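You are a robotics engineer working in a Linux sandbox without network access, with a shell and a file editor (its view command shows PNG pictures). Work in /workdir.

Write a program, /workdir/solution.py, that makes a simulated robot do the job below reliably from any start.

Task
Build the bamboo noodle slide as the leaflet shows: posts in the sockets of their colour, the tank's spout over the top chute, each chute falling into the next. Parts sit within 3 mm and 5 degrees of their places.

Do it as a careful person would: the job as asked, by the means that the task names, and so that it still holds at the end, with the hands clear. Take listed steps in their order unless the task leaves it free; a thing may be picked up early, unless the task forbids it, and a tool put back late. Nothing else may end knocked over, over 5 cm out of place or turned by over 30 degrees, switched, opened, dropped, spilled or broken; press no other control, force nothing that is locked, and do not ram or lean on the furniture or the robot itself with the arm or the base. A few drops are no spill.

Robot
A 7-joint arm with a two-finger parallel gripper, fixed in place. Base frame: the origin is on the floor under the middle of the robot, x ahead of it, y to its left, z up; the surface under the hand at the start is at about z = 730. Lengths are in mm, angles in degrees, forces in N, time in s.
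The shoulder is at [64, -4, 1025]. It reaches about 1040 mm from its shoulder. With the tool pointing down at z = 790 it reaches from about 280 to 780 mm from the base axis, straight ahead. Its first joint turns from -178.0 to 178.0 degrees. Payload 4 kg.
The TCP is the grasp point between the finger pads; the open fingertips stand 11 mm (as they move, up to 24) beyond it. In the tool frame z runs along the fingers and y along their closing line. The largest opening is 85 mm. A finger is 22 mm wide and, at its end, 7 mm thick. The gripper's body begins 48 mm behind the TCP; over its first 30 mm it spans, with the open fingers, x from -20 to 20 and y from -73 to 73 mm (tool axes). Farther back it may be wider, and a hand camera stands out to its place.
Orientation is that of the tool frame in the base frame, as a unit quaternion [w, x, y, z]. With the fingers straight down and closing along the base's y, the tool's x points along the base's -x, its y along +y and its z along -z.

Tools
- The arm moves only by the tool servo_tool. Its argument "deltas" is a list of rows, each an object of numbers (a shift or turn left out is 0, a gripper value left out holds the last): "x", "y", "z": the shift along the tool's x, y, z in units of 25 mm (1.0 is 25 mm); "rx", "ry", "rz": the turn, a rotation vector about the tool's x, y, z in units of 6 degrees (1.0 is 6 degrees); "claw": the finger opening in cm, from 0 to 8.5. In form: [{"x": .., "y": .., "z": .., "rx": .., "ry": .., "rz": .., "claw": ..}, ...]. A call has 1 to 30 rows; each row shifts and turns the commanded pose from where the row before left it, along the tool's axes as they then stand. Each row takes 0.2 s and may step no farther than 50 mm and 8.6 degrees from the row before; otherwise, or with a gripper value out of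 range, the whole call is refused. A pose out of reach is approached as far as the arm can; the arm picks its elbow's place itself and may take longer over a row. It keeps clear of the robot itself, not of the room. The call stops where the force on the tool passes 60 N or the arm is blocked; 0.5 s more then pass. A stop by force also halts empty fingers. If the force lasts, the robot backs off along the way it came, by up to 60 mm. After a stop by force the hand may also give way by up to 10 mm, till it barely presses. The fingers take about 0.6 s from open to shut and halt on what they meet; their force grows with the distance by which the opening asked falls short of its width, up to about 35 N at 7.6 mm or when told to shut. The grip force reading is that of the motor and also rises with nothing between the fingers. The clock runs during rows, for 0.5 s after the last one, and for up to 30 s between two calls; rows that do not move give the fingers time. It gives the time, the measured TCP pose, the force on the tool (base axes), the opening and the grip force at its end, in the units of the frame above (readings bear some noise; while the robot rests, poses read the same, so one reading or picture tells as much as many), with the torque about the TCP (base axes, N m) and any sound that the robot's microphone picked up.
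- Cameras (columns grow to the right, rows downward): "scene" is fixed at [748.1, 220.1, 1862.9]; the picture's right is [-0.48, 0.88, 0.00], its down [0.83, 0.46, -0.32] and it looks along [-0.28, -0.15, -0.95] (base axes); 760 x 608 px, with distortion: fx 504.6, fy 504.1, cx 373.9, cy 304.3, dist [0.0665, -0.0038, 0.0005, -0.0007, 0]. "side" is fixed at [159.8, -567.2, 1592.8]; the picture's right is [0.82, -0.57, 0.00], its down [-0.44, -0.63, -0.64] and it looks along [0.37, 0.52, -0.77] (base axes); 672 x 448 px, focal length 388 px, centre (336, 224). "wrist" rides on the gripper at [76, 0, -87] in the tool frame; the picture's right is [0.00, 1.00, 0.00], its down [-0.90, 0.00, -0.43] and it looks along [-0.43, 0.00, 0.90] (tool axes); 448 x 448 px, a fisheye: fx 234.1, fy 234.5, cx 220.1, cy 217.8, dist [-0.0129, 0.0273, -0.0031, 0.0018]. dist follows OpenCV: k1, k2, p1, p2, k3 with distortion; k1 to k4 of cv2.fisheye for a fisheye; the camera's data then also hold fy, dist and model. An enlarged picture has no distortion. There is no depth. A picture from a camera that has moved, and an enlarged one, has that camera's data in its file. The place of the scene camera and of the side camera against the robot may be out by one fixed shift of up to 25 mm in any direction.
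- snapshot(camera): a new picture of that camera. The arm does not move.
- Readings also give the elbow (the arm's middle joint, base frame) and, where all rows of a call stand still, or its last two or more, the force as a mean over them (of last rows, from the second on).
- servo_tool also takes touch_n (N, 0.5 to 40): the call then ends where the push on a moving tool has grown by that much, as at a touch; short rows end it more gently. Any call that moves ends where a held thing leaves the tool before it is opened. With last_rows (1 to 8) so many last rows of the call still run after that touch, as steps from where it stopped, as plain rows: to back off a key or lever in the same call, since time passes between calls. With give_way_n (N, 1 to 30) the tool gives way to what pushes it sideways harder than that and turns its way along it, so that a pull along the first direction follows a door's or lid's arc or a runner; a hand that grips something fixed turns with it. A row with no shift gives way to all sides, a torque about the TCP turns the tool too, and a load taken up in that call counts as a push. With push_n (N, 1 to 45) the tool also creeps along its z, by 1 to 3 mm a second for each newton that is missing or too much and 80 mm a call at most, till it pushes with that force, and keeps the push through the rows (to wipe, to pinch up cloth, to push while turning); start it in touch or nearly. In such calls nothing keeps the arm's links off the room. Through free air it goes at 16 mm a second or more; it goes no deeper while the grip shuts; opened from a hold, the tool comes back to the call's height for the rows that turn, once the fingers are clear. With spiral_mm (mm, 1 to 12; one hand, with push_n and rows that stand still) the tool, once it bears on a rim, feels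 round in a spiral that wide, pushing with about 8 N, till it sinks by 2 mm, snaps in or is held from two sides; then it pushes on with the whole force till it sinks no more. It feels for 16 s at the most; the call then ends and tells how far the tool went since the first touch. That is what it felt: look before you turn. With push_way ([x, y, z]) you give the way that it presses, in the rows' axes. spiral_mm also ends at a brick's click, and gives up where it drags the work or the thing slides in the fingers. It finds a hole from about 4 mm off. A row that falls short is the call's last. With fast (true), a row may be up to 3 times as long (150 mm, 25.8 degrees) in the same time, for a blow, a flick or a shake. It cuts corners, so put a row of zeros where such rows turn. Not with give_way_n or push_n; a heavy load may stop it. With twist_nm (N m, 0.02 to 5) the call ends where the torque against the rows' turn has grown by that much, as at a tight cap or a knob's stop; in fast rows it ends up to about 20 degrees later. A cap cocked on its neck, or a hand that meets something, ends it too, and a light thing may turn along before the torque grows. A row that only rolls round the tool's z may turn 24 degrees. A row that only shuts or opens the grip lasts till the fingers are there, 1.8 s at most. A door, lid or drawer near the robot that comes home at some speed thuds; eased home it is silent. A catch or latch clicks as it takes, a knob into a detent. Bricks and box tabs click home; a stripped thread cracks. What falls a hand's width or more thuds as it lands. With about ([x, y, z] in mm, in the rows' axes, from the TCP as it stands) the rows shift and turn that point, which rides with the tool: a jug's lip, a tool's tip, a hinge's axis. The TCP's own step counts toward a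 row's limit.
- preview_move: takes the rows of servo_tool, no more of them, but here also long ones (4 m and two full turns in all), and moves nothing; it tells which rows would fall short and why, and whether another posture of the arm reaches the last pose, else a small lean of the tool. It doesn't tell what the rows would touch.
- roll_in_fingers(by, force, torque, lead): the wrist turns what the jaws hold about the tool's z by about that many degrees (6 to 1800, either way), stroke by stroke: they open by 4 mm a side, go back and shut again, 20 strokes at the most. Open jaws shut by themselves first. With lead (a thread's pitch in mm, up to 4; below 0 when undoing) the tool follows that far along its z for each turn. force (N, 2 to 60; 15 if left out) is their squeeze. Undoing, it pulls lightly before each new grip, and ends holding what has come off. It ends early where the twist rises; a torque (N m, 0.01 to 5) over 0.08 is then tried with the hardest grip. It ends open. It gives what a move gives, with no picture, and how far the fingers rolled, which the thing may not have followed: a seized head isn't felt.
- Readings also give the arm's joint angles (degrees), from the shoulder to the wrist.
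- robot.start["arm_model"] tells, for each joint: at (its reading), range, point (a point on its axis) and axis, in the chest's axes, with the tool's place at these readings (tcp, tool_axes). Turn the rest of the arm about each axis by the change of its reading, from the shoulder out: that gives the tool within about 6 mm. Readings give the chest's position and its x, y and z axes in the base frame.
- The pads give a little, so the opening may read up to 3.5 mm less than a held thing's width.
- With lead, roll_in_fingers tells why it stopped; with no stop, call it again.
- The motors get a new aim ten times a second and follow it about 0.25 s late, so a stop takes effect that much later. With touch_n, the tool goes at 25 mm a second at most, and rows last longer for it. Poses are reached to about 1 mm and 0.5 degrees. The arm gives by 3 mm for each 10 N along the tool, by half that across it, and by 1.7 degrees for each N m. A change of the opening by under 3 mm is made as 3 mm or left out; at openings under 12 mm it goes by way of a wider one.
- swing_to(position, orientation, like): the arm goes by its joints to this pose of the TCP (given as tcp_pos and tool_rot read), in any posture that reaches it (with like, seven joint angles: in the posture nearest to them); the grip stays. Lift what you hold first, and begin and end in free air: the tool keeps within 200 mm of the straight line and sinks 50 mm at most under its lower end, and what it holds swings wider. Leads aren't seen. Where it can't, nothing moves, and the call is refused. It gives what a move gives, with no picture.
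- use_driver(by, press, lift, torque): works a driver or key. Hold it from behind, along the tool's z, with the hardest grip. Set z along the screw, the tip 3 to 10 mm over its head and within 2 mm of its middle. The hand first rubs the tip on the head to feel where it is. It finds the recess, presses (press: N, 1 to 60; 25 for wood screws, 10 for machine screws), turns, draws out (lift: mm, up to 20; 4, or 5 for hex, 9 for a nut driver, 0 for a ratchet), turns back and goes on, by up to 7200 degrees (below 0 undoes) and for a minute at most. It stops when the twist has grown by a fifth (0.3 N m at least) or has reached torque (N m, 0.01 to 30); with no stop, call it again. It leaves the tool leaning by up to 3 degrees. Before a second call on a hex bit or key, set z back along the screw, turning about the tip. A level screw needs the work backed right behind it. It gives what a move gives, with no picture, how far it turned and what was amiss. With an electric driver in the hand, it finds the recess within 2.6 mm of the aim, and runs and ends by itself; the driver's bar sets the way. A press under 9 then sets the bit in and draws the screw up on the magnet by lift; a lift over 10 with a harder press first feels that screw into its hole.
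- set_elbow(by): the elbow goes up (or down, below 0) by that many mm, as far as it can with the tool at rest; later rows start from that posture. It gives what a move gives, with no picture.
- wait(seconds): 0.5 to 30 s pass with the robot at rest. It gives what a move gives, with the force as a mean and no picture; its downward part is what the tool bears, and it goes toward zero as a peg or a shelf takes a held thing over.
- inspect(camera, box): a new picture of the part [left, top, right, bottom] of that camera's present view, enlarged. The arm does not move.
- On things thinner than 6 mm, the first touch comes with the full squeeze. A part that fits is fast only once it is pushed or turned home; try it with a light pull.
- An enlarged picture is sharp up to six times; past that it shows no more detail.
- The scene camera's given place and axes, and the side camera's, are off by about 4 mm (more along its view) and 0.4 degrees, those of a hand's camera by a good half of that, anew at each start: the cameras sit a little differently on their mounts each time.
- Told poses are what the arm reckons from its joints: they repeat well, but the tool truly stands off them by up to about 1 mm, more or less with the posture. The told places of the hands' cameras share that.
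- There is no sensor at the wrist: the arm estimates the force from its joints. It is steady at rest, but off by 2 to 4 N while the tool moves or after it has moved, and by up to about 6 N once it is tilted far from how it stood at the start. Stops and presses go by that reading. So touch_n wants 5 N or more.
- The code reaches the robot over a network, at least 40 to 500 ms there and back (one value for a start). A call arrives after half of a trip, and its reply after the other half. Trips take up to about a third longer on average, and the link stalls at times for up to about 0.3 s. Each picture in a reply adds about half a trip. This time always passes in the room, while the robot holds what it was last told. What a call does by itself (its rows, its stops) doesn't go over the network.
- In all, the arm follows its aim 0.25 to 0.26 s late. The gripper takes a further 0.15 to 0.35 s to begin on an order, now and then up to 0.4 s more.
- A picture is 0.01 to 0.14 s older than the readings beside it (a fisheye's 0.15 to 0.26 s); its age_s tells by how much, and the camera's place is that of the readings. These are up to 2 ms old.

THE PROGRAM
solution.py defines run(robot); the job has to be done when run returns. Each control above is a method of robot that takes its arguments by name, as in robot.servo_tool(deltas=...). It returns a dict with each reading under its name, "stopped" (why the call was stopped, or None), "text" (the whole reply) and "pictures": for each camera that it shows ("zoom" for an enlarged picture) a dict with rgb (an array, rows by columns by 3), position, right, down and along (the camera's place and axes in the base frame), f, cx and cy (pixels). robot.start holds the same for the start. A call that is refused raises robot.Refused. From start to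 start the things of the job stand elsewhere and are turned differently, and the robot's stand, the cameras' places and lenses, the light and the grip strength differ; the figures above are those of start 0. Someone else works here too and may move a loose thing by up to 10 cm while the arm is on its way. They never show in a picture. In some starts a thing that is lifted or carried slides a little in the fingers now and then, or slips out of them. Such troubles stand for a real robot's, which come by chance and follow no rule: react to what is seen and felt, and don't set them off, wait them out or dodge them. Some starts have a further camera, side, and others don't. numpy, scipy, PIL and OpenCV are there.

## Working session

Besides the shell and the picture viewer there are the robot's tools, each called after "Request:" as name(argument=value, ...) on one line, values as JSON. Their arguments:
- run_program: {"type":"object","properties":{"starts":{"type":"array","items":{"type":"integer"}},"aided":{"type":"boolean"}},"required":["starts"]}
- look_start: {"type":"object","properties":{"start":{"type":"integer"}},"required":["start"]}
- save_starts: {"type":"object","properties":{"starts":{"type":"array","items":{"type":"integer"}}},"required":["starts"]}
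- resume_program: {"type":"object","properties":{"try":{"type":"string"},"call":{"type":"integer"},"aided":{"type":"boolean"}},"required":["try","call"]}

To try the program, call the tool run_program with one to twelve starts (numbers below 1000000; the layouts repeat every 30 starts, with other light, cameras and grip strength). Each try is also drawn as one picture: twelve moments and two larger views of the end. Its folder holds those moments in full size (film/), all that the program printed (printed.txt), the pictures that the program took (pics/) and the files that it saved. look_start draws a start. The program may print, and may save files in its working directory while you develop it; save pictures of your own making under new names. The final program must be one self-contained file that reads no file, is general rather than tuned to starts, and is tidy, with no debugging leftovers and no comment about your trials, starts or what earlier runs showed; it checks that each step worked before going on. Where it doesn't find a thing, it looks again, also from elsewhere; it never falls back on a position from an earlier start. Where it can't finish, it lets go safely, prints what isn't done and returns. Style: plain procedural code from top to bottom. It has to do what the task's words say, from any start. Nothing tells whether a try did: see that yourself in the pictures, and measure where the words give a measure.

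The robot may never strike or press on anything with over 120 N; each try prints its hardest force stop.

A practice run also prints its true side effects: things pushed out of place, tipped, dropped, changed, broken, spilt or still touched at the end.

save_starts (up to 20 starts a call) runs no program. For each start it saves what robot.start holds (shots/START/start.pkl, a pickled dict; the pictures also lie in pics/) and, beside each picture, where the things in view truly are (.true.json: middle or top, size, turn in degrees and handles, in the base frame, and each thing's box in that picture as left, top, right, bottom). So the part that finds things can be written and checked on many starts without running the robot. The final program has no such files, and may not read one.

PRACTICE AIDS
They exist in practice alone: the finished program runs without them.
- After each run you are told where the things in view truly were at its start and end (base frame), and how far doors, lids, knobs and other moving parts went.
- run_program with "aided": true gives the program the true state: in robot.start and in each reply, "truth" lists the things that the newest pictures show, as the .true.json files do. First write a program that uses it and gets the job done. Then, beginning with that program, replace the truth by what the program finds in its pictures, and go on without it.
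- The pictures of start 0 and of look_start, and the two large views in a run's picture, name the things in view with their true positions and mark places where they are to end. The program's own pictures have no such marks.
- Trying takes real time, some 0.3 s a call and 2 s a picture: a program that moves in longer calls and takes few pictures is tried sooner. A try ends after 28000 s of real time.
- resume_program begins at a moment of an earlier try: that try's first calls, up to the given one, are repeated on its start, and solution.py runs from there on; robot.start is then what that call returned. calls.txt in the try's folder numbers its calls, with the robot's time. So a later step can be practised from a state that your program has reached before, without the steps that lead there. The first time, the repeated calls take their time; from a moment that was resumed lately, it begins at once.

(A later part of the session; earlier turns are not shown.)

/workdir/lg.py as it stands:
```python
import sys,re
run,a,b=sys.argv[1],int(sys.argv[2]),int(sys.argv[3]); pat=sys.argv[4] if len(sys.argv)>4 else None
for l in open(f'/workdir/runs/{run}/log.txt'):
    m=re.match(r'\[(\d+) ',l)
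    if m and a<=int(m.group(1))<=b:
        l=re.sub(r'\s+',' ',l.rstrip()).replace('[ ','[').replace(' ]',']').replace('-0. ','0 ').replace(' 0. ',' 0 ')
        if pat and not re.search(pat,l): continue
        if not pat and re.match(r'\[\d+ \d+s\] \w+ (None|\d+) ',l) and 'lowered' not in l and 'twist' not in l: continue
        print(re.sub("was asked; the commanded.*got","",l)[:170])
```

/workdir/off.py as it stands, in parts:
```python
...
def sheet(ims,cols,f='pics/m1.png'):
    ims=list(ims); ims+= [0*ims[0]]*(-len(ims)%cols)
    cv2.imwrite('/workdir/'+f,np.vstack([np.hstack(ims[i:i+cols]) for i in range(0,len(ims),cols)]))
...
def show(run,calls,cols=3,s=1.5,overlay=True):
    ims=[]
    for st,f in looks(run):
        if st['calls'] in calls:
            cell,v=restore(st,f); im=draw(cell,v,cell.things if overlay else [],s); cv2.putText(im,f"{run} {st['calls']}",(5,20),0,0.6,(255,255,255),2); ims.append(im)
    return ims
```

Request:
run_program(starts=[1,3,13,14,17,5,7,38,46,48,49,45])

```text
start 1: the program ran to its end; ended at 1637 s after 1010 calls; force stops 0; side effects: none; picture: runs/021_start1/film.png
truly, at the start (base frame, mm): noodle slide board middle [468.0, 180.0, 752.0], turned -90.0 degrees; short bamboo post middle [399.0, 389.0, 758.0], turned 42.0 degrees; short bamboo post middle [343.0, 453.0, 758.0], turned -44.0 degrees; medium bamboo post middle [291.0, 322.0, 784.0], turned -57.0 degrees; medium bamboo post middle [406.0, 459.0, 784.0], turned -48.0 degrees; long bamboo post middle [464.0, 691.0, 808.0], turned 81.0 degrees; long bamboo post middle [686.0, 530.0, 808.0], turned -121.0 degrees; tank bamboo post middle [397.0, 543.0, 836.0], turned -158.0 degrees; bamboo chute middle [497.0, 477.0, 758.0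], turned -94.0 degrees; bamboo chute middle [587.0, 482.0, 758.0], turned -84.0 degrees; bamboo chute middle [772.0, 314.0, 758.0], turned 61.0 degrees; bamboo water tank middle [342.0, -303.0, 760.0], turned -111.0 degrees; tank lid middle [445.0, -280.0, 744.0], turned -10.0 degrees; catch tub middle [318.0, -100.0, 751.0], turned 36.0 degrees; bamboo sieve middle [488.0, -81.0, 746.0], turned -97.0 degrees; dipping cup middle [518.0, -195.0, 754.0], turned -168.0 degrees
truly, at the end (base frame, mm): noodle slide board middle [468.0, 180.0, 752.0], turned -90.0 degrees; short bamboo post middle [388.0, 78.0, 778.0], turned 11.0 degrees; short bamboo post middle [388.0, 178.0, 778.0], turned 47.0 degrees; medium bamboo post middle [543.0, 55.0, 803.0], turned -117.0 degrees; medium bamboo post middle [443.0, 55.0, 803.0], turned -93.0 degrees; long bamboo post middle [566.0, 215.0, 828.0], turned 62.0 degrees; long bamboo post middle [567.0, 115.0, 828.0], turned -147.0 degrees; tank bamboo post middle [566.0, 307.0, 856.0], turned 144.0 degrees; bamboo chute middle [495.0, 54.0, 873.0], turned 180.0 degrees; bamboo chute middle [567.0, 166.0, 923.0], turned -90.0 degrees; bamboo chute middle [388.0, 127.0, 823.0], turned 90.0 degrees; bamboo water tank middle [567.0, 290.0, 980.0], turned -90.0 degrees; tank lid middle [567.0, 307.0, 1017.0], turned 50.0 degrees; catch tub middle [393.0, 259.0, 771.0], turned 94.0 degrees; bamboo sieve middle [394.0, 259.0, 781.0], turned -50.0 degrees; dipping cup middle [480.0, 140.0, 774.0], turned -121.0 degrees
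[284] Looking again, since the chute has slipped out.
[482] Looking again, since the white has slid in the fingers.
[568] Looking again, since the blue has slipped out.
[767] Looking again, since the chute has slid in the fingers.
[1010] The noodle slide is built.

start 3: the program ran to its end; ended at 1576 s after 796 calls; force stops 0; side effects: none; picture: runs/021_start3/film.png
truly, at the start (base frame, mm): noodle slide board middle [468.0, 180.0, 752.0], turned -90.0 degrees; short bamboo post middle [451.0, 642.0, 758.0], turned -56.0 degrees; short bamboo post middle [314.0, 649.0, 758.0], turned 168.0 degrees; medium bamboo post middle [381.0, 473.0, 784.0], turned -46.0 degrees; medium bamboo post middle [563.0, 663.0, 784.0], turned -33.0 degrees; long bamboo post middle [412.0, 410.0, 808.0], turned -164.0 degrees; long bamboo post middle [347.0, 403.0, 808.0], turned -78.0 degrees; tank bamboo post middle [395.0, 532.0, 836.0], turned -59.0 degrees; bamboo chute middle [483.0, 486.0, 758.0], turned -93.0 degrees; bamboo chute middle [550.0, 496.0, 758.0], turned -90.0 degrees; bamboo chute middle [772.0, 396.0, 758.0], turned 41.0 degrees; bamboo water tank middle [460.0, -366.0, 760.0], turned 140.0 degrees; tank lid middle [582.0, -334.0, 744.0], turned -40.0 degrees; catch tub middle [364.0, -71.0, 751.0], turned 148.0 degrees; bamboo sieve middle [508.0, -75.0, 746.0], turned -6.0 degrees; dipping cup middle [564.0, -222.0, 754.0], turned -28.0 degrees
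truly, at the end (base frame, mm): noodle slide board middle [468.0, 180.0, 752.0], turned -90.0 degrees; short bamboo post middle [388.0, 178.0, 778.0], turned 78.0 degrees; short bamboo post middle [388.0, 78.0, 778.0], turned 116.0 degrees; medium bamboo post middle [444.0, 55.0, 803.0], turned -118.0 degrees; medium bamboo post middle [543.0, 55.0, 803.0], turned -34.0 degrees; long bamboo post middle [566.0, 215.0, 828.0], turned -161.0 degrees; long bamboo post middle [566.0, 115.0, 828.0], turned -42.0 degrees; tank bamboo post middle [566.0, 307.0, 856.0], turned -81.0 degrees; bamboo chute middle [495.0, 55.0, 873.0], turned 180.0 degrees; bamboo chute middle [566.0, 166.0, 923.0], turned -90.0 degrees; bamboo chute middle [388.0, 127.0, 823.0], turned 90.0 degrees; bamboo water tank middle [567.0, 290.0, 980.0], turned -90.0 degrees; tank lid middle [567.0, 306.0, 1017.0], turned 20.0 degrees; catch tub middle [393.0, 259.0, 771.0], turned -153.0 degrees; bamboo sieve middle [394.0, 257.0, 781.0], turned 23.0 degrees; dipping cup middle [493.0, 224.0, 774.0], turned 31.0 degrees
[130] Looking again, since the tub isn't where it was.
[796] The noodle slide is built.

start 13: the program ran to its end; ended at 1458 s after 821 calls; force stops 0; side effects: none; picture: runs/021_start13/film.png
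truly, at the start (base frame, mm): noodle slide board middle [468.0, 30.0, 752.0], turned -90.0 degrees; short bamboo post middle [712.0, 118.0, 758.0], turned 2.0 degrees; short bamboo post middle [563.0, 524.0, 758.0], turned 148.0 degrees; medium bamboo post middle [336.0, 277.0, 784.0], turned 84.0 degrees; medium bamboo post middle [334.0, 331.0, 784.0], turned 40.0 degrees; long bamboo post middle [371.0, 475.0, 808.0], turned 25.0 degrees; long bamboo post middle [399.0, 295.0, 808.0], turned -134.0 degrees; tank bamboo post middle [396.0, 395.0, 836.0], turned 151.0 degrees; bamboo chute middle [474.0, 353.0, 758.0], turned -95.0 degrees; bamboo chute middle [550.0, 346.0, 758.0], turned -90.0 degrees; bamboo chute middle [791.0, 328.0, 758.0], turned -38.0 degrees; bamboo water tank middle [376.0, -330.0, 760.0], turned -2.0 degrees; tank lid middle [534.0, -350.0, 744.0], turned 128.0 degrees; catch tub middle [383.0, -206.0, 751.0], turned -97.0 degrees; bamboo sieve middle [520.0, -220.0, 746.0], turned 179.0 degrees; dipping cup middle [607.0, -492.0, 754.0], turned -42.0 degrees
truly, at the end (base frame, mm): noodle slide board middle [468.0, 30.0, 752.0], turned -90.0 degrees; short bamboo post middle [388.0, -72.0, 778.0], turned -31.0 degrees; short bamboo post middle [388.0, 28.0, 778.0], turned -92.0 degrees; medium bamboo post middle [443.0, -95.0, 803.0], turned -65.0 degrees; medium bamboo post middle [543.0, -95.0, 803.0], turned -79.0 degrees; long bamboo post middle [566.0, 65.0, 828.0], turned -7.0 degrees; long bamboo post middle [566.0, -35.0, 828.0], turned 89.0 degrees; tank bamboo post middle [566.0, 157.0, 856.0], turned 117.0 degrees; bamboo chute middle [494.0, -96.0, 873.0], turned -180.0 degrees; bamboo chute middle [388.0, -24.0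, 823.0], turned 90.0 degrees; bamboo chute middle [566.0, 16.0, 923.0], turned -90.0 degrees; bamboo water tank middle [567.0, 140.0, 980.0], turned -89.0 degrees; tank lid middle [567.0, 157.0, 1017.0], turned 172.0 degrees; catch tub middle [394.0, 109.0, 771.0], turned -25.0 degrees; bamboo sieve middle [393.0, 109.0, 781.0], turned -120.0 degrees; dipping cup middle [480.0, -11.0, 774.0], turned -73.0 degrees
[204] Looking again, since the red isn't where it was.
[673] Looking again, since the leaflet isn't where it was.
[821] The noodle slide is built.

start 14: the program ran to its end; ended at 1435 s after 828 calls; force stops 0; side effects: none; picture: runs/021_start14/film.png
truly, at the start (base frame, mm): noodle slide board middle [468.0, 130.0, 752.0], turned -90.0 degrees; short bamboo post middle [290.0, 175.0, 758.0], turned 83.0 degrees; short bamboo post middle [357.0, 538.0, 758.0], turned 48.0 degrees; medium bamboo post middle [295.0, 468.0, 784.0], turned -144.0 degrees; medium bamboo post middle [341.0, 334.0, 784.0], turned -88.0 degrees; long bamboo post middle [640.0, 296.0, 808.0], turned 138.0 degrees; long bamboo post middle [509.0, 584.0, 808.0], turned -82.0 degrees; tank bamboo post middle [720.0, 358.0, 836.0], turned 105.0 degrees; bamboo chute middle [471.0, 425.0, 758.0], turned -92.0 degrees; bamboo chute middle [548.0, 434.0, 758.0], turned -88.0 degrees; bamboo chute middle [616.0, 497.0, 758.0], turned -90.0 degrees; bamboo water tank middle [373.0, -284.0, 760.0], turned -129.0 degrees; tank lid middle [480.0, -259.0, 744.0], turned 107.0 degrees; catch tub middle [349.0, -124.0, 751.0], turned 90.0 degrees; bamboo sieve middle [498.0, -147.0, 746.0], turned -88.0 degrees; dipping cup middle [567.0, -392.0, 754.0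], turned 1.0 degrees
truly, at the end (base frame, mm): noodle slide board middle [468.0, 130.0, 752.0], turned -90.0 degrees; short bamboo post middle [389.0, 128.0, 778.0], turned 100.0 degrees; short bamboo post middle [388.0, 28.0, 778.0], turned -16.0 degrees; medium bamboo post middle [443.0, 4.0, 803.0], turned 148.0 degrees; medium bamboo post middle [543.0, 4.0, 803.0], turned -136.0 degrees; long bamboo post middle [566.0, 165.0, 828.0], turned 140.0 degrees; long bamboo post middle [566.0, 65.0, 828.0], turned 160.0 degrees; tank bamboo post middle [566.0, 257.0, 856.0], turned 109.0 degrees; bamboo chute middle [389.0, 77.0, 823.0], turned 90.0 degrees; bamboo chute middle [494.0, 4.0, 873.0], turned -180.0 degrees; bamboo chute middle [567.0, 116.0, 923.0], turned -90.0 degrees; bamboo water tank middle [567.0, 240.0, 980.0], turned -90.0 degrees; tank lid middle [567.0, 257.0, 1017.0], turned 167.0 degrees; catch tub middle [393.0, 209.0, 771.0], turned -122.0 degrees; bamboo sieve middle [393.0, 208.0, 781.0], turned -27.0 degrees; dipping cup middle [480.0, 89.0, 774.0], turned 62.0 degrees
[209] Looking again, since the red isn't where it was.
[404] Looking again, since the yellow has slipped out.
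[828] The noodle slide is built.

start 17: the program ran to its end; ended at 1339 s after 825 calls; force stops 0; side effects: none; picture: runs/021_start17/film.png
truly, at the start (base frame, mm): noodle slide board middle [526.0, -17.0, 752.0], turned -91.0 degrees; short bamboo post middle [426.0, 207.0, 758.0], turned -40.0 degrees; short bamboo post middle [709.0, 119.0, 758.0], turned -40.0 degrees; medium bamboo post middle [423.0, 466.0, 784.0], turned -123.0 degrees; medium bamboo post middle [363.0, 449.0, 784.0], turned 52.0 degrees; long bamboo post middle [450.0, 289.0, 808.0], turned -118.0 degrees; long bamboo post middle [347.0, 195.0, 808.0], turned 131.0 degrees; tank bamboo post middle [411.0, 358.0, 836.0], turned 53.0 degrees; bamboo chute middle [516.0, 271.0, 758.0], turned -88.0 degrees; bamboo chute middle [623.0, 403.0, 758.0], turned -98.0 degrees; bamboo chute middle [812.0, 214.0, 758.0], turned -2.0 degrees; bamboo water tank middle [380.0, -435.0, 760.0], turned 78.0 degrees; tank lid middle [547.0, -428.0, 744.0], turned 7.0 degrees; catch tub middle [390.0, -293.0, 751.0], turned 157.0 degrees; bamboo sieve middle [570.0, -299.0, 746.0], turned -84.0 degrees; dipping cup middle [480.0, -546.0, 754.0], turned -77.0 degrees
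truly, at the end (base frame, mm): noodle slide board middle [526.0, -17.0, 752.0], turned -91.0 degrees; short bamboo post middle [446.0, -18.0, 778.0], turned -139.0 degrees; short bamboo post middle [444.0, -118.0, 778.0], turned -72.0 degrees; medium bamboo post middle [599.0, -143.0, 803.0], turned 156.0 degrees; medium bamboo post middle [499.0, -142.0, 803.0], turned -8.0 degrees; long bamboo post middle [623.0, -84.0, 828.0], turned 119.0 degrees; long bamboo post middle [625.0, 16.0, 828.0], turned 130.0 degrees; tank bamboo post middle [625.0, 109.0, 856.0], turned 24.0 degrees; bamboo chute middle [551.0, -143.0, 873.0], turned 179.0 degrees; bamboo chute middle [445.0, -69.0, 823.0], turned 89.0 degrees; bamboo chute middle [624.0, -32.0, 923.0], turned -91.0 degrees; bamboo water tank middle [626.0, 92.0, 980.0], turned -90.0 degrees; tank lid middle [626.0, 109.0, 1017.0], turned 66.0 degrees; catch tub middle [452.0, 62.0, 771.0], turned -145.0 degrees; bamboo sieve middle [451.0, 62.0, 781.0], turned -55.0 degrees; dipping cup middle [551.0, 27.0, 774.0], turned -33.0 degrees
[577] Looking again, since the tank has slipped out.
[825] The noodle slide is built.

start 5: the program ran to its end; ended at 1413 s after 782 calls; force stops 0; side effects: none; picture: runs/021_start5/film.png
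truly, at the start (base frame, mm): noodle slide board middle [558.0, 106.0, 752.0], turned -89.0 degrees; short bamboo post middle [384.0, 216.0, 758.0], turned 171.0 degrees; short bamboo post middle [414.0, 340.0, 758.0], turned -57.0 degrees; medium bamboo post middle [436.0, 397.0, 784.0], turned -84.0 degrees; medium bamboo post middle [680.0, 569.0, 784.0], turned -173.0 degrees; long bamboo post middle [422.0, 472.0, 808.0], turned -9.0 degrees; long bamboo post middle [498.0, 416.0, 808.0], turned -78.0 degrees; tank bamboo post middle [510.0, 330.0, 836.0], turned 101.0 degrees; bamboo chute middle [573.0, 396.0, 758.0], turned -90.0 degrees; bamboo chute middle [650.0, 396.0, 758.0], turned -90.0 degrees; bamboo chute middle [902.0, 288.0, 758.0], turned -2.0 degrees; bamboo water tank middle [409.0, -341.0, 760.0], turned 79.0 degrees; tank lid middle [499.0, -437.0, 744.0], turned -55.0 degrees; catch tub middle [458.0, -166.0, 751.0], turned -90.0 degrees; bamboo sieve middle [590.0, -159.0, 746.0], turned -111.0 degrees; dipping cup middle [666.0, -327.0, 754.0], turned 87.0 degrees
truly, at the end (base frame, mm): noodle slide board middle [558.0, 106.0, 752.0], turned -89.0 degrees; short bamboo post middle [480.0, 3.0, 778.0], turned 170.0 degrees; short bamboo post middle [478.0, 102.0, 778.0], turned -82.0 degrees; medium bamboo post middle [636.0, -17.0, 803.0], turned -126.0 degrees; medium bamboo post middle [537.0, -20.0, 803.0], turned -9.0 degrees; long bamboo post middle [658.0, 44.0, 828.0], turned 23.0 degrees; long bamboo post middle [656.0, 144.0, 828.0], turned -94.0 degrees; tank bamboo post middle [653.0, 235.0, 856.0], turned 77.0 degrees; bamboo chute middle [588.0, -18.0, 873.0], turned -179.0 degrees; bamboo chute middle [479.0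, 52.0, 823.0], turned 91.0 degrees; bamboo chute middle [656.0, 95.0, 923.0], turned -89.0 degrees; bamboo water tank middle [653.0, 218.0, 980.0], turned -89.0 degrees; tank lid middle [653.0, 235.0, 1017.0], turned 137.0 degrees; catch tub middle [481.0, 183.0, 771.0], turned -56.0 degrees; bamboo sieve middle [481.0, 183.0, 781.0], turned -64.0 degrees; dipping cup middle [582.0, 152.0, 774.0], turned 127.0 degrees
[782] The noodle slide is built.

start 7: the program ran to its end; ended at 1316 s after 740 calls; force stops 0; side effects: none; picture: runs/021_start7/film.png
truly, at the start (base frame, mm): noodle slide board middle [525.0, 25.0, 752.0], turned 176.0 degrees; short bamboo post middle [300.0, 219.0, 758.0], turned 175.0 degrees; short bamboo post middle [317.0, 135.0, 758.0], turned 27.0 degrees; medium bamboo post middle [358.0, 228.0, 784.0], turned -130.0 degrees; medium bamboo post middle [450.0, 237.0, 784.0], turned 139.0 degrees; long bamboo post middle [730.0, 225.0, 808.0], turned 82.0 degrees; long bamboo post middle [408.0, 524.0, 808.0], turned 23.0 degrees; tank bamboo post middle [322.0, 283.0, 836.0], turned 169.0 degrees; bamboo chute middle [478.0, 386.0, 758.0], turned -93.0 degrees; bamboo chute middle [556.0, 363.0, 758.0], turned -90.0 degrees; bamboo chute middle [654.0, 368.0, 758.0], turned -112.0 degrees; bamboo water tank middle [450.0, -435.0, 760.0], turned -104.0 degrees; tank lid middle [363.0, -344.0, 744.0], turned -10.0 degrees; catch tub middle [386.0, -233.0, 751.0], turned -84.0 degrees; bamboo sieve middle [527.0, -232.0, 746.0], turned -1.0 degrees; dipping cup middle [581.0, -475.0, 754.0], turned -6.0 degrees
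truly, at the end (base frame, mm): noodle slide board middle [525.0, 25.0, 752.0], turned 176.0 degrees; short bamboo post middle [528.0, 105.0, 778.0], turned 155.0 degrees; short bamboo post middle [429.0, 112.0, 778.0], turned 39.0 degrees; medium bamboo post middle [402.0, 58.0, 803.0], turned -75.0 degrees; medium bamboo post middle [396.0, -42.0, 803.0], turned 109.0 degrees; long bamboo post middle [454.0, -69.0, 828.0], turned -60.0 degrees; long bamboo post middle [554.0, -75.0, 828.0], turned -73.0 degrees; tank bamboo post middle [646.0, -81.0, 856.0], turned 113.0 degrees; bamboo chute middle [505.0, -72.0, 923.0], turned 176.0 degrees; bamboo chute middle [399.0, 7.0, 873.0], turned 86.0 degrees; bamboo chute middle [478.0, 109.0, 823.0], turned -4.0 degrees; bamboo water tank middle [630.0, -80.0, 980.0], turned 177.0 degrees; tank lid middle [646.0, -81.0, 1017.0], turned 31.0 degrees; catch tub middle [609.0, 95.0, 771.0], turned -41.0 degrees; bamboo sieve middle [610.0, 94.0, 781.0], turned 41.0 degrees; dipping cup middle [568.0, -3.0, 774.0], turned 65.0 degrees
[731] Looking again, since row 1 steps farther than a row can; nothing moved.
[732] Looking again, since there is no place for the flag.
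[733] Looking again, since there is no place for the flag.
[734] Looking again, since there is no place for the flag.
[735] Looking again, since there is no place for the flag.
[740] Not done: flag (step 17)

start 38: the program ran to its end; ended at 1296 s after 825 calls; force stops 0; side effects: none; picture: runs/021_start38/film.png
truly, at the start (base frame, mm): noodle slide board middle [551.0, 80.0, 752.0], turned -91.0 degrees; short bamboo post middle [363.0, 341.0, 758.0], turned -151.0 degrees; short bamboo post middle [366.0, 106.0, 758.0], turned 136.0 degrees; medium bamboo post middle [468.0, 484.0, 784.0], turned -3.0 degrees; medium bamboo post middle [369.0, 470.0, 784.0], turned 65.0 degrees; long bamboo post middle [767.0, 259.0, 808.0], turned 73.0 degrees; long bamboo post middle [420.0, 331.0, 808.0], turned -54.0 degrees; tank bamboo post middle [467.0, 426.0, 836.0], turned 75.0 degrees; bamboo chute middle [534.0, 456.0, 758.0], turned 86.0 degrees; bamboo chute middle [600.0, 396.0, 758.0], turned -90.0 degrees; bamboo chute middle [713.0, 412.0, 758.0], turned -69.0 degrees; bamboo water tank middle [606.0, -348.0, 760.0], turned -76.0 degrees; tank lid middle [511.0, -387.0, 744.0], turned 29.0 degrees; catch tub middle [377.0, -298.0, 751.0], turned 106.0 degrees; bamboo sieve middle [567.0, -195.0, 746.0], turned -68.0 degrees; dipping cup middle [388.0, -163.0, 754.0], turned 82.0 degrees
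truly, at the end (base frame, mm): noodle slide board middle [551.0, 80.0, 752.0], turned -91.0 degrees; short bamboo post middle [471.0, 79.0, 778.0], turned 28.0 degrees; short bamboo post middle [469.0, -21.0, 778.0], turned 121.0 degrees; medium bamboo post middle [523.0, -44.0, 803.0], turned -138.0 degrees; medium bamboo post middle [623.0, -47.0, 803.0], turned 12.0 degrees; long bamboo post middle [647.0, 12.0, 828.0], turned -22.0 degrees; long bamboo post middle [649.0, 112.0, 828.0], turned -68.0 degrees; tank bamboo post middle [651.0, 205.0, 856.0], turned 36.0 degrees; bamboo chute middle [648.0, 64.0, 923.0], turned -91.0 degrees; bamboo chute middle [574.0, -46.0, 873.0], turned 179.0 degrees; bamboo chute middle [470.0, 28.0, 823.0], turned 89.0 degrees; bamboo water tank middle [651.0, 187.0, 980.0], turned -91.0 degrees; tank lid middle [652.0, 205.0, 1017.0], turned -153.0 degrees; catch tub middle [478.0, 160.0, 771.0], turned -179.0 degrees; bamboo sieve middle [478.0, 160.0, 781.0], turned -28.0 degrees; dipping cup middle [576.0, 124.0, 774.0], turned 125.0 degrees
[671] Looking again, since the grip on the flag is wrong.
[825] The noodle slide is built.

start 46: the program ran to its end; ended at 1237 s after 808 calls; force stops 0; side effects: none; picture: runs/021_start46/film.png
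truly, at the start (base frame, mm): noodle slide board middle [523.0, 94.0, 752.0], turned -88.0 degrees; short bamboo post middle [392.0, 517.0, 758.0], turned 74.0 degrees; short bamboo post middle [343.0, 39.0, 758.0], turned 144.0 degrees; medium bamboo post middle [370.0, 589.0, 784.0], turned -156.0 degrees; medium bamboo post middle [408.0, 406.0, 784.0], turned 173.0 degrees; long bamboo post middle [436.0, 455.0, 808.0], turned 177.0 degrees; long bamboo post middle [501.0, 619.0, 808.0], turned -49.0 degrees; tank bamboo post middle [348.0, 237.0, 836.0], turned -6.0 degrees; bamboo chute middle [512.0, 382.0, 758.0], turned -85.0 degrees; bamboo chute middle [597.0, 384.0, 758.0], turned -91.0 degrees; bamboo chute middle [776.0, 270.0, 758.0], turned -109.0 degrees; bamboo water tank middle [395.0, -311.0, 760.0], turned 111.0 degrees; tank lid middle [570.0, -333.0, 744.0], turned 169.0 degrees; catch tub middle [425.0, -172.0, 751.0], turned 170.0 degrees; bamboo sieve middle [567.0, -168.0, 746.0], turned -84.0 degrees; dipping cup middle [426.0, -452.0, 754.0], turned 8.0 degrees
truly, at the end (base frame, mm): noodle slide board middle [523.0, 94.0, 752.0], turned -88.0 degrees; short bamboo post middle [447.0, -11.0, 778.0], turned -14.0 degrees; short bamboo post middle [443.0, 89.0, 778.0], turned 76.0 degrees; medium bamboo post middle [603.0, -29.0, 803.0], turned 138.0 degrees; medium bamboo post middle [503.0, -32.0, 803.0], turned -104.0 degrees; long bamboo post middle [620.0, 133.0, 828.0], turned 180.0 degrees; long bamboo post middle [623.0, 33.0, 828.0], turned -180.0 degrees; tank bamboo post middle [616.0, 224.0, 856.0], turned -37.0 degrees; bamboo chute middle [554.0, -31.0, 873.0], turned -178.0 degrees; bamboo chute middle [445.0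, 38.0, 823.0], turned 92.0 degrees; bamboo chute middle [621.0, 84.0, 923.0], turned -88.0 degrees; bamboo water tank middle [617.0, 208.0, 980.0], turned -89.0 degrees; tank lid middle [617.0, 224.0, 1017.0], turned 112.0 degrees; catch tub middle [446.0, 170.0, 771.0], turned -160.0 degrees; bamboo sieve middle [446.0, 170.0, 781.0], turned -42.0 degrees; dipping cup middle [546.0, 139.0, 774.0], turned 88.0 degrees
[97] Looking again, since the cup isn't where it was.
[808] The noodle slide is built.

start 48: the program ran to its end; ended at 1352 s after 850 calls; force stops 0; side effects: none; picture: runs/021_start48/film.png
truly, at the start (base frame, mm): noodle slide board middle [482.0, 178.0, 752.0], turned -92.0 degrees; short bamboo post middle [441.0, 438.0, 758.0], turned -111.0 degrees; short bamboo post middle [322.0, 419.0, 758.0], turned 168.0 degrees; medium bamboo post middle [464.0, 640.0, 784.0], turned -5.0 degrees; medium bamboo post middle [342.0, 672.0, 784.0], turned 126.0 degrees; long bamboo post middle [443.0, 557.0, 808.0], turned 134.0 degrees; long bamboo post middle [314.0, 597.0, 808.0], turned -30.0 degrees; tank bamboo post middle [555.0, 638.0, 836.0], turned -133.0 degrees; bamboo chute middle [523.0, 476.0, 758.0], turned 81.0 degrees; bamboo chute middle [758.0, 206.0, 758.0], turned 48.0 degrees; bamboo chute middle [748.0, 388.0, 758.0], turned 161.0 degrees; bamboo water tank middle [481.0, -367.0, 760.0], turned 150.0 degrees; tank lid middle [620.0, -301.0, 744.0], turned 167.0 degrees; catch tub middle [362.0, -82.0, 751.0], turned -137.0 degrees; bamboo sieve middle [519.0, -83.0, 746.0], turned -95.0 degrees; dipping cup middle [453.0, -209.0, 754.0], turned -2.0 degrees
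truly, at the end (base frame, mm): noodle slide board middle [482.0, 178.0, 752.0], turned -92.0 degrees; short bamboo post middle [398.0, 79.0, 778.0], turned -100.0 degrees; short bamboo post middle [402.0, 179.0, 778.0], turned -157.0 degrees; medium bamboo post middle [553.0, 50.0, 803.0], turned -34.0 degrees; medium bamboo post middle [453.0, 53.0, 803.0], turned -158.0 degrees; long bamboo post middle [581.0, 210.0, 828.0], turned 121.0 degrees; long bamboo post middle [578.0, 109.0, 828.0], turned -5.0 degrees; tank bamboo post middle [584.0, 301.0, 856.0], turned -161.0 degrees; bamboo chute middle [400.0, 127.0, 823.0], turned 88.0 degrees; bamboo chute middle [504.0, 52.0, 873.0], turned 178.0 degrees; bamboo chute middle [580.0, 161.0, 923.0], turned -92.0 degrees; bamboo water tank middle [584.0, 285.0, 980.0], turned -91.0 degrees; tank lid middle [585.0, 302.0, 1017.0], turned -135.0 degrees; catch tub middle [410.0, 260.0, 771.0], turned -3.0 degrees; bamboo sieve middle [410.0, 260.0, 781.0], turned -36.0 degrees; dipping cup middle [508.0, 222.0, 774.0], turned 57.0 degrees
[204] Looking again, since the red isn't where it was.
[850] The noodle slide is built.

start 49: the program ran to its end; ended at 1836 s after 965 calls; force stops 0; side effects: none; picture: runs/021_start49/film.png
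truly, at the start (base frame, mm): noodle slide board middle [548.0, 99.0, 752.0], turned -94.0 degrees; short bamboo post middle [385.0, 542.0, 758.0], turned 148.0 degrees; short bamboo post middle [428.0, 330.0, 758.0], turned -3.0 degrees; medium bamboo post middle [455.0, 448.0, 784.0], turned 50.0 degrees; medium bamboo post middle [600.0, 548.0, 784.0], turned 92.0 degrees; long bamboo post middle [368.0, 332.0, 808.0], turned 128.0 degrees; long bamboo post middle [749.0, 140.0, 808.0], turned 111.0 degrees; tank bamboo post middle [715.0, 343.0, 836.0], turned 74.0 degrees; bamboo chute middle [530.0, 415.0, 758.0], turned -95.0 degrees; bamboo chute middle [616.0, 393.0, 758.0], turned -87.0 degrees; bamboo chute middle [891.0, 323.0, 758.0], turned 7.0 degrees; bamboo water tank middle [440.0, -477.0, 760.0], turned -107.0 degrees; tank lid middle [682.0, -336.0, 744.0], turned 67.0 degrees; catch tub middle [415.0, -186.0, 751.0], turned -135.0 degrees; bamboo sieve middle [573.0, -197.0, 746.0], turned -94.0 degrees; dipping cup middle [576.0, -351.0, 754.0], turned 42.0 degrees
truly, at the end (base frame, mm): noodle slide board middle [548.0, 99.0, 752.0], turned -94.0 degrees; short bamboo post middle [462.0, 2.0, 778.0], turned 83.0 degrees; short bamboo post middle [469.0, 101.0, 778.0], turned 10.0 degrees; medium bamboo post middle [516.0, -25.0, 803.0], turned -85.0 degrees; long bamboo post middle [648.0, 128.0, 828.0], turned 106.0 degrees; long bamboo post middle [642.0, 27.0, 828.0], turned -71.0 degrees; tank bamboo post middle [654.0, 219.0, 856.0], turned 78.0 degrees; bamboo chute middle [567.0, -28.0, 873.0], turned 176.0 degrees; bamboo chute middle [465.0, 50.0, 823.0], turned 86.0 degrees; bamboo chute middle [646.0, 79.0, 923.0], turned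 -93.0 degrees; bamboo water tank middle [653.0, 203.0, 980.0], turned -93.0 degrees; tank lid middle [654.0, 219.0, 1017.0], turned 126.0 degrees; catch tub middle [479.0, 182.0, 771.0], turned -92.0 degrees; bamboo sieve middle [479.0, 182.0, 781.0], turned -54.0 degrees; dipping cup middle [557.0, 58.0, 774.0], turned 98.0 degrees; dipping cup middle [575.0, 142.0, 774.0], turned -59.0 degrees
[108] Looking again, since the cup isn't where it was in the fingers.
[391] Looking again, since the yellow has slipped out.
[965] The noodle slide is built.

start 45: the program ran to its end; ended at 1497 s after 864 calls; force stops 0; side effects: none; picture: runs/021_start45/film.png
truly, at the start (base frame, mm): noodle slide board middle [515.0, -13.0, 752.0], turned -85.0 degrees; short bamboo post middle [448.0, 346.0, 758.0], turned 10.0 degrees; short bamboo post middle [539.0, 446.0, 758.0], turned -127.0 degrees; medium bamboo post middle [377.0, 316.0, 784.0], turned -146.0 degrees; medium bamboo post middle [427.0, 246.0, 784.0], turned 162.0 degrees; long bamboo post middle [342.0, 386.0, 808.0], turned -106.0 degrees; long bamboo post middle [464.0, 495.0, 808.0], turned 114.0 degrees; tank bamboo post middle [415.0, 419.0, 836.0], turned 81.0 degrees; bamboo chute middle [516.0, 286.0, 758.0], turned -92.0 degrees; bamboo chute middle [606.0, 319.0, 758.0], turned -93.0 degrees; bamboo chute middle [882.0, 111.0, 758.0], turned 131.0 degrees; bamboo water tank middle [389.0, -512.0, 760.0], turned 61.0 degrees; tank lid middle [541.0, -538.0, 744.0], turned -116.0 degrees; catch tub middle [428.0, -302.0, 751.0], turned -15.0 degrees; bamboo sieve middle [577.0, -313.0, 746.0], turned -91.0 degrees; dipping cup middle [636.0, -422.0, 754.0], turned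 -99.0 degrees
truly, at the end (base frame, mm): noodle slide board middle [515.0, -13.0, 752.0], turned -85.0 degrees; short bamboo post middle [436.0, -23.0, 778.0], turned -33.0 degrees; short bamboo post middle [444.0, -122.0, 778.0], turned 117.0 degrees; medium bamboo post middle [501.0, -140.0, 803.0], turned -125.0 degrees; medium bamboo post middle [601.0, -132.0, 803.0], turned 112.0 degrees; long bamboo post middle [619.0, -70.0, 828.0], turned 110.0 degrees; long bamboo post middle [610.0, 29.0, 828.0], turned 40.0 degrees; tank bamboo post middle [602.0, 122.0, 856.0], turned 30.0 degrees; bamboo chute middle [552.0, -136.0, 873.0], turned -175.0 degrees; bamboo chute middle [440.0, -73.0, 823.0], turned 95.0 degrees; bamboo chute middle [614.0, -20.0, 923.0], turned -85.0 degrees; bamboo water tank middle [604.0, 105.0, 980.0], turned -86.0 degrees; tank lid middle [603.0, 122.0, 1017.0], turned -33.0 degrees; catch tub middle [434.0, 58.0, 771.0], turned 36.0 degrees; bamboo sieve middle [434.0, 58.0, 781.0], turned -56.0 degrees; dipping cup middle [536.0, 33.0, 774.0], turned -155.0 degrees
[611] Looking again, since the grip on the lid is wrong.
[697] Looking again, since the flag is held too awry.
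[864] The noodle slide is built.
```

```bash
cd /workdir; python lg.py 021_start7 680 745; sed -n 720,740p runs/021_start7/trace.txt
```

```text
[680 1186s] fit flag 0.80 n98 d [-0.33 -0.16 0 0 0 0.06] at [504.88 -222.37 736.6]
[680 1186s] ==== STEP 16 flag real 1692
[680 1186s] planned in 1.8
[680 1186s] take flag [504.88 -222.37 736.6] cost 5.2 tilt 55 joints [-60. 67. 77. -47. 77. 149.] goal [654.79 1.92 750.] w 12
[685 1194s] fit flag 0.87 n70 d [-0.35 -2.05 0 0 0. 0.06] at [504.45 -224.39 736.6]
[688 1197s] fit flag 0.87 n68 d [-0.67 -2.19 0 0. 0 0.01] at [504.2 -224.55 736.6]
[692 1204s] gripped 12.1 off [0.38 0.08 -0.39 -0.5 -0.12 -0.08] j3 -2.5
[695 1206s] fits flag 0.69 n43 d [0.88 -0.29 0.26 0.28 0.03 -0.09] at [505.29 -224.68 771.43]
[695 1206s] slip 1.1 0.69 [-0.35 0.97 -0.07 -0.53 0.35] 12.1
[701 1224s] fits flag 0.50 n44 d [0.72 0.41 -0.24 0.19 0.03 -0.23] at [679.76 -47.2 1090.28]
[701 1224s] slip 1.0 0.5 [-0.57 0.75 0.47 -0.76 0.55] 12.1
[703 1225s] fit board 0.67 n210 d [-0.16 0.26 0 0 0 0.22] at [525.86 25.51 730.]
[703 1225s] fit leaflet 0.57 n310 d [-8.67 5.48 0 0 0 0.02] at [726.56 -236.85 730.]
[706 1229s] fits flag 0.63 n43 d [0.71 0.26 -0.22 -0.1 0.01 -0.1] at [718.08 -37.06 809.99]
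[706 1229s] slip 0.8 0.63 [-0.79 0.72 0.65 -0.86 0.45] 12.1
[708 1231s] fit board 0.50 n170 d [0.56 1.15 0.16 0 0 -0.08] at [526.59 26.4 730.16]
[712 1239s] stop servo_tool stopped in row 12: the force on the tool changed [-0.9, 0.7, -2.8] [653.6, 21.7, 830.1]
[713 1258s] SPIRAL clock: 1257.8 | tcp_pos: [649.9, 23.3, 807.2] [7.2, -8.4, 7.1] [649.9, 23.3, 807.2]
[714 1259s] lowered -2.38 off [3.72 -2.85 0.27 -1.69 -1.11 0.59] force [7.2 -8.4 7.3] j3 1.4
[718 1264s] fits flag 0.31 n48 d [4.57 1.23 -0.48 -0.49 1.86 -0.24] at [656.21 5.15 748.25]
[718 1264s] ==== STEP 16 flag real 1816
[718 1264s] twist 89.8 89.7896119176943 tilt 6
[723 1272s] fit board 0.66 n813 d [-0.22 0.12 0 0. 0 0.02] at [525.8 25.36 730.]
[723 1272s] fits flag 0.62 n101 d [0.68 -8.83 -0.91 2.24 2.82 -7.92] at [653.23 2.07 748.35]
[723 1272s] fit leaflet 0.90 n123 d [-1.57 -0.06 0 0 0 -0.25] at [733.63 -241.96 730.]
[726 1277s] fits flag 0.59 n84 d [1.27 -8.49 -1.26 2.61 2.81 -6.05] at [653.77 2.3 748.]
[730 1285s] gripped 12.1 off [0.31 -0.38 -0.14 -0.07 0.23 0.3] j3 0.6
[731 1285s] REFUSED servo_tool row 1 steps farther than a row can; nothing moved
[731 1285s] PRINT Looking again, since row 1 steps farther than a row can; nothing moved.
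[731 1285s] PUT ASIDE
[732 1286s] PRINT Looking again, since there is no place for the flag.
[732 1286s] PUT ASIDE
[733 1293s] PRINT Looking again, since there is no place for the flag.
[733 1293s] PUT ASIDE
[734 1298s] PRINT Looking again, since there is no place for the flag.
[734 1298s] PUT ASIDE
[735 1304s] PRINT Looking again, since there is no place for the flag.
[736 1310s] stop servo_tool stopped in row 4: the force on the tool changed [0.9, 2.6, -1.9] [665.9, 0.0, 928.3]
[740 1316s] PRINT Not done: flag (step 17)
[740 1316s] END real 1910
720 servo_tool [640.6, 65.9, 968.7] [-0.3, 0.6, -2.8] 25.7 0.0 [23.0, 47.3, -1.1, 59.4, 34.7, 86.0, 65.1] 
721 swing_to [663.9, 14.8, 1018.4] [1.1, 1.5, -2.0] 25.7 0.1 [3.4, 50.2, 0.9, 34.1, 3.2, 101.6, 24.2] 
722 wait [663.9, 14.9, 1018.6] [1.1, 1.5, -2.0] 25.7 0.1 [3.5, 50.1, 0.9, 34.2, 3.2, 101.6, 24.3] 
723 inspect None None None None None [64, 64, 384, 384]
724 servo_tool [665.3, 14.8, 988.5] [0.3, 0.4, -0.9] 25.7 0.1 [3.5, 49.5, 0.8, 40.9, 3.2, 95.1, 23.3] 
725 wait [665.3, 14.8, 988.9] [0.4, 0.4, -0.9] 25.7 0.1 [3.5, 49.4, 0.8, 40.9, 3.2, 95.0, 23.4] 
726 inspect None None None None None [176, 130, 281, 236]
727 servo_tool [669.2, -0.7, 957.1] [0.4, 1.3, -0.9] 25.7 0.0 [0.4, 54.3, 0.6, 37.1, 0.3, 97.4, 20.9] 
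728 wait [669.4, -0.5, 957.6] [0.3, 1.2, -1.4] 25.7 0.0 [0.4, 54.2, 0.6, 37.1, 0.3, 97.3, 20.9] 
729 servo_tool [665.4, -0.6, 928.5] [1.2, 2.2, -1.5] 25.4 0.1 [0.4, 53.4, 0.6, 44.0, 0.3, 90.9, 20.3] 
730 servo_tool [665.4, -0.5, 928.6] [1.1, 2.2, -1.3] 12.1 40.8 [0.4, 53.4, 0.6, 44.1, 0.3, 90.8, 20.3] 
732 wait [665.4, -0.5, 928.6] [1.0, 2.3, -1.3] 12.1 40.9 [0.4, 53.4, 0.6, 44.0, 0.3, 90.8, 20.3] 
733 wait [665.4, -0.5, 928.6] [1.1, 2.3, -1.5] 12.1 40.4 [0.4, 53.4, 0.6, 44.1, 0.3, 90.8, 20.3] 
734 wait [665.4, -0.5, 928.6] [1.1, 2.2, -1.5] 12.1 40.8 [0.4, 53.4, 0.6, 44.1, 0.3, 90.8, 20.3] 
735 wait [665.4, -0.5, 928.6] [1.0, 2.3, -1.3] 12.1 41.0 [0.4, 53.4, 0.6, 44.0, 0.3, 90.8, 20.3] 
736 servo_tool [665.9, 0.0, 928.3] [0.9, 2.6, -1.9] 12.1 41.1 [0.4, 53.5, 0.6, 43.8, 0.4, 90.9, 20.3] 
737 servo_tool [665.0, -0.3, 928.4] [1.8, 1.6, -1.4] 25.4 0.1 [0.4, 53.3, 0.6, 44.2, 0.4, 90.7, 20.3] 
738 servo_tool [673.4, 0.0, 987.4] [-0.1, 1.1, -1.6] 25.4 0.0 [0.5, 54.9, 0.8, 30.1, 0.2, 103.2, 20.4] 
739 servo_tool [673.3, 30.4, 987.1] [-0.6, 0.3, 0.8] 25.4 0.0 [3.1, 55.2, 0.7, 29.5, 0.0, 103.6, 17.7] 
740 servo_tool [572.8, 24.1, 1129.9] [-0.1, 1.0, -2.4] 25.4 0.1 [2.8, 36.8, 0.1, 39.5, 0.4, 111.9, 17.8] 
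```

```bash
cd /workdir; python lg.py 021_start45 596 612;  python lg.py 021_start45 675 720 | head -50; echo; python lg.py 021_start38 655 672; echo; python lg.py 021_start49 86 112
```

```text
[596 1061s] fits tank 0.57 n188 d [-0.52 -0.56 -0.09 -0.34 -0.11 -0.1] at [602.22 121.54 949.24]
[596 1061s] misfit 0.4 [0.41 -0.06 -1.58 0.09 -0.35 -0.09]
[596 1061s] ==== STEP 15 lid real 1548
[596 1061s] planned in 0.6
[596 1061s] take lid [539.19 -539.41 730.] cost 3.5 tilt 12 joints [-49. 63. 55. -1. 51. 6.] goal [602.14 120.23 1003.01] w 17.5
[602 1072s] fit lid 0.91 n118 d [0.6 -0.07 0 0. 0 0.] at [539.79 -539.48 730.]
[605 1075s] fit lid 0.79 n116 d [0.99 0.12 0 0 0 -0.] at [540.18 -539.28 730.]
[611 1085s] PRINT Looking again, since the grip on the lid is wrong.
[678 1182s] fits lid 0.74 n114 d [-0.37 -0.15 0.56 0.12 -0.03 0.] at [603.15 121.27 1002.98]
[678 1182s] misfit 0.16 [-0.36 -0.01 0.15 0.13 0.7 -0.04]
[678 1182s] ==== STEP 16 flag real 1680
[678 1182s] planned in 1.9
[678 1182s] take flag [744.65 -334.99 736.6] cost 7.8 tilt 40 joints [-7. 76. 40. 44. 67. -102.] goal [518.44 116.16 750.01] w 12
[682 1192s] fit board 0.56 n62 d [6. -0.09 0 0 0. -1.25] at [520.43 -14.72 730.01]
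[682 1192s] fit flag 0.89 n98 d [0.86 0.61 0 0 0. -0.15] at [745.29 -334.42 736.6]
[682 1192s] fit leaflet 0.71 n100 d [0.22 -0.34 0 0 0 0.08] at [787.44 -238.11 730.]
[685 1196s] fit flag 0.85 n73 d [1. 0.79 0 0 0 -0.17] at [745.42 -334.24 736.6]
[689 1202s] gripped 12.0 off [-0.02 0.19 0.29 0.03 -0.24 0.19] j3 2.6
[692 1205s] fits flag 0.68 n41 d [-0.7 -0.23 0.22 -0.14 -0.18 -0.12] at [744.19 -334.5 771.56]
[692 1205s] slip 0.9 0.68 [-0.18 0.78 0.62 -0.03 0.37] 12.0
[697 1225s] fits flag 0.40 n65 d [11.24 -12.08 -3.63 20.39 18.71 0.27] at [548.05 171.38 1076.53]
[697 1225s] slip 27.7 0.4 [1.26 0.06 0.02 0.25 28.05] 12.0
[697 1225s] PRINT Looking again, since the flag is held too awry.
[697 1225s] PUT ASIDE
[702 1239s] fits flag 0.33 n55 d [-1.15 0.13 0.18 0.01 0.15 0.03] at [558.68 317.14 796.54]
[702 1239s] slip 1.2 0.33 [2.32 -0.14 -0.44 0.24 27.9] 12.0
[704 1244s] fit board 0.29 n71 d [-4.58 0.9 0 0 0 -2.12] at [509.84 -13.74 730.01]
[707 1247s] fits flag 0.34 n55 d [0.25 0.15 -0.03 0.02 0.14 0.01] at [558.91 317.17 796.54]
[707 1247s] slip 0.3 0.34 [2.04 -0.15 -0.42 0.22 27.75] 12.0
[712 1259s] lowered -0.21 off [0.38 -0.75 0.3 -0.13 0.04 0.29] force [-1.1 1.8 7.4] j3 2.9

[657 1064s] fits flag 0.71 n46 d [0.78 -0.63 0.54 -0.27 0.21 -0.81] at [568.98 208.84 750.42]
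[657 1064s] ==== STEP 16 flag real 1497
[657 1064s] twist 151.0 70.0 tilt 12
[662 1072s] fit board 0.65 n853 d [-0.2 -0.24 0 0 0 -0.01] at [551.45 79.09 730.]
[662 1072s] fits flag 0.58 n87 d [0.88 -0.22 -0.39 -0.09 0.18 -1.2] at [569.44 208.82 750.09]
[665 1075s] fits flag 0.66 n91 d [1.01 -0.53 -0.92 0.13 0.17 -0.49] at [569.68 208.62 749.53]
[669 1082s] stop servo_tool stopped in row 1: the held thing left the tool; [0.9, 0.6, 1.6] [567.1, 214.8, 934.1]
[671 1084s] PRINT Looking again, since the grip on the flag is wrong.

[89 222s] fit sieve 0.78 n173 d [0.06 -0.38 0 0. 0 -0.] at [572.15 -195.81 730.]
[89 222s] fit flag 0.87 n159 d [0.17 -0.65 0 0 0. 0.01] at [723.89 -273.8 736.6]
[89 222s] fit lid 0.85 n125 d [0 -0.16 0 0. 0 -0.] at [681.41 -335.16 730.]
[89 222s] fits tank 0.78 n176 d [0.31 -0.12 0 0 0. -0.09] at [444.68 -459. 730.]
[89 222s] fits cup 0.63 n127 d [1.46 -0.17 0 0. 0 -0.] at [577.07 -350.73 730.]
[92 226s] fits cup 0.58 n126 d [0.89 -0.1 0 0. 0 -0.] at [576.5 -350.66 730.]
[96 234s] gripped 52.5 off [0.02 0.03 -0.5 -0.42 -0.24 -0.18] j3 1.1
[99 237s] fits cup 0.47 n98 d [0.7 0.4 0.26 0.1 0.05 -0.02] at [577.71 -350.32 765.56]
[99 237s] slip 0.8 0.47 [-0.24 -0.68 0.41 -0.2 0.15] 52.5
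[103 248s] fits cup 0.19 n98 d [0.42 0.55 -0.14 -0.23 0.45 -0.07] at [544.94 -15.26 805.62]
[103 248s] slip 0.0 0.19 [-0.24 0 0.41 -0.2 0.15] 52.5
[105 256s] fit board 0.74 n623 d [-0.3 -0.08 0 0. 0 -0.04] at [547.83 99.6 730.]
[105 256s] fit sieve 0.78 n140 d [0.84 1.18 0 0 0 -0.] at [572.92 -194.25 730.]
[105 256s] fit flag 0.73 n48 d [0.53 1.13 0 0 0 0.24] at [724.55 -271.88 736.6]
[105 256s] fit tub 0.63 n46 d [0.81 0.53 0 0. 0 -0.] at [415.87 -184.59 730.]
[108 259s] fits cup 0.19 n98 d [0.52 0.9 -0.59 -0.15 0.29 -0.02] at [545.45 -14.96 789.37]
[108 259s] slip 0.0 0.19 [-0.24 0 0.41 -0.2 0.15] 52.5
[108 259s] PRINT Looking again, since the cup isn't where it was in the fingers.
[108 259s] PUT ASIDE
```

```bash
cd /workdir; sed -n 604,612p runs/021_start45/trace.txt; python - <<'E'
from off import *
ims=show('021_start49',(99,103,108),s=1.3)+show('021_start49',(99,103,108),s=1.3,overlay=False)
sheet(ims,3)
E
```

```text
604 wait [526.1, -527.6, 829.3] [-0.4, 0.6, 0.8] 29.9 0.0 [-48.3, 56.5, 1.8, 57.0, -3.0, 54.5, 7.0] 
605 inspect None None None None None [170, 161, 267, 257]
606 servo_tool [532.4, -532.3, 799.5] [-0.8, 1.7, 0.9] 29.9 0.0 [-48.2, 59.6, 1.8, 55.8, -3.1, 52.5, 7.0] 
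607 wait [532.2, -532.3, 799.7] [-0.9, 1.6, 1.1] 29.9 0.0 [-48.2, 59.6, 1.8, 55.9, -3.1, 52.5, 7.0] 
608 servo_tool [536.3, -535.6, 769.5] [0.0, 1.5, 0.5] 29.9 0.1 [-48.4, 62.8, 1.6, 54.5, -3.5, 50.9, 7.2] 
609 servo_tool [536.3, -535.6, 769.7] [-0.1, 1.6, 0.1] 0.0 16.9 [-48.4, 62.8, 1.6, 54.5, -3.5, 51.0, 7.2] 
610 servo_tool [536.3, -535.6, 769.7] [-0.1, 1.6, 0.1] 30.8 0.0 [-48.4, 62.8, 1.6, 54.5, -3.5, 51.0, 7.2] 
611 servo_tool [527.7, -527.0, 829.2] [-0.5, 1.2, -1.2] 30.8 0.1 [-49.1, 56.8, -0.1, 56.3, -1.5, 55.1, 6.1] 
612 servo_tool [494.1, -490.5, 1138.8] [-1.0, 1.3, -0.6] 30.8 0.0 [-49.0, 46.1, 1.1, 20.3, -2.3, 101.8, 5.3] 
```

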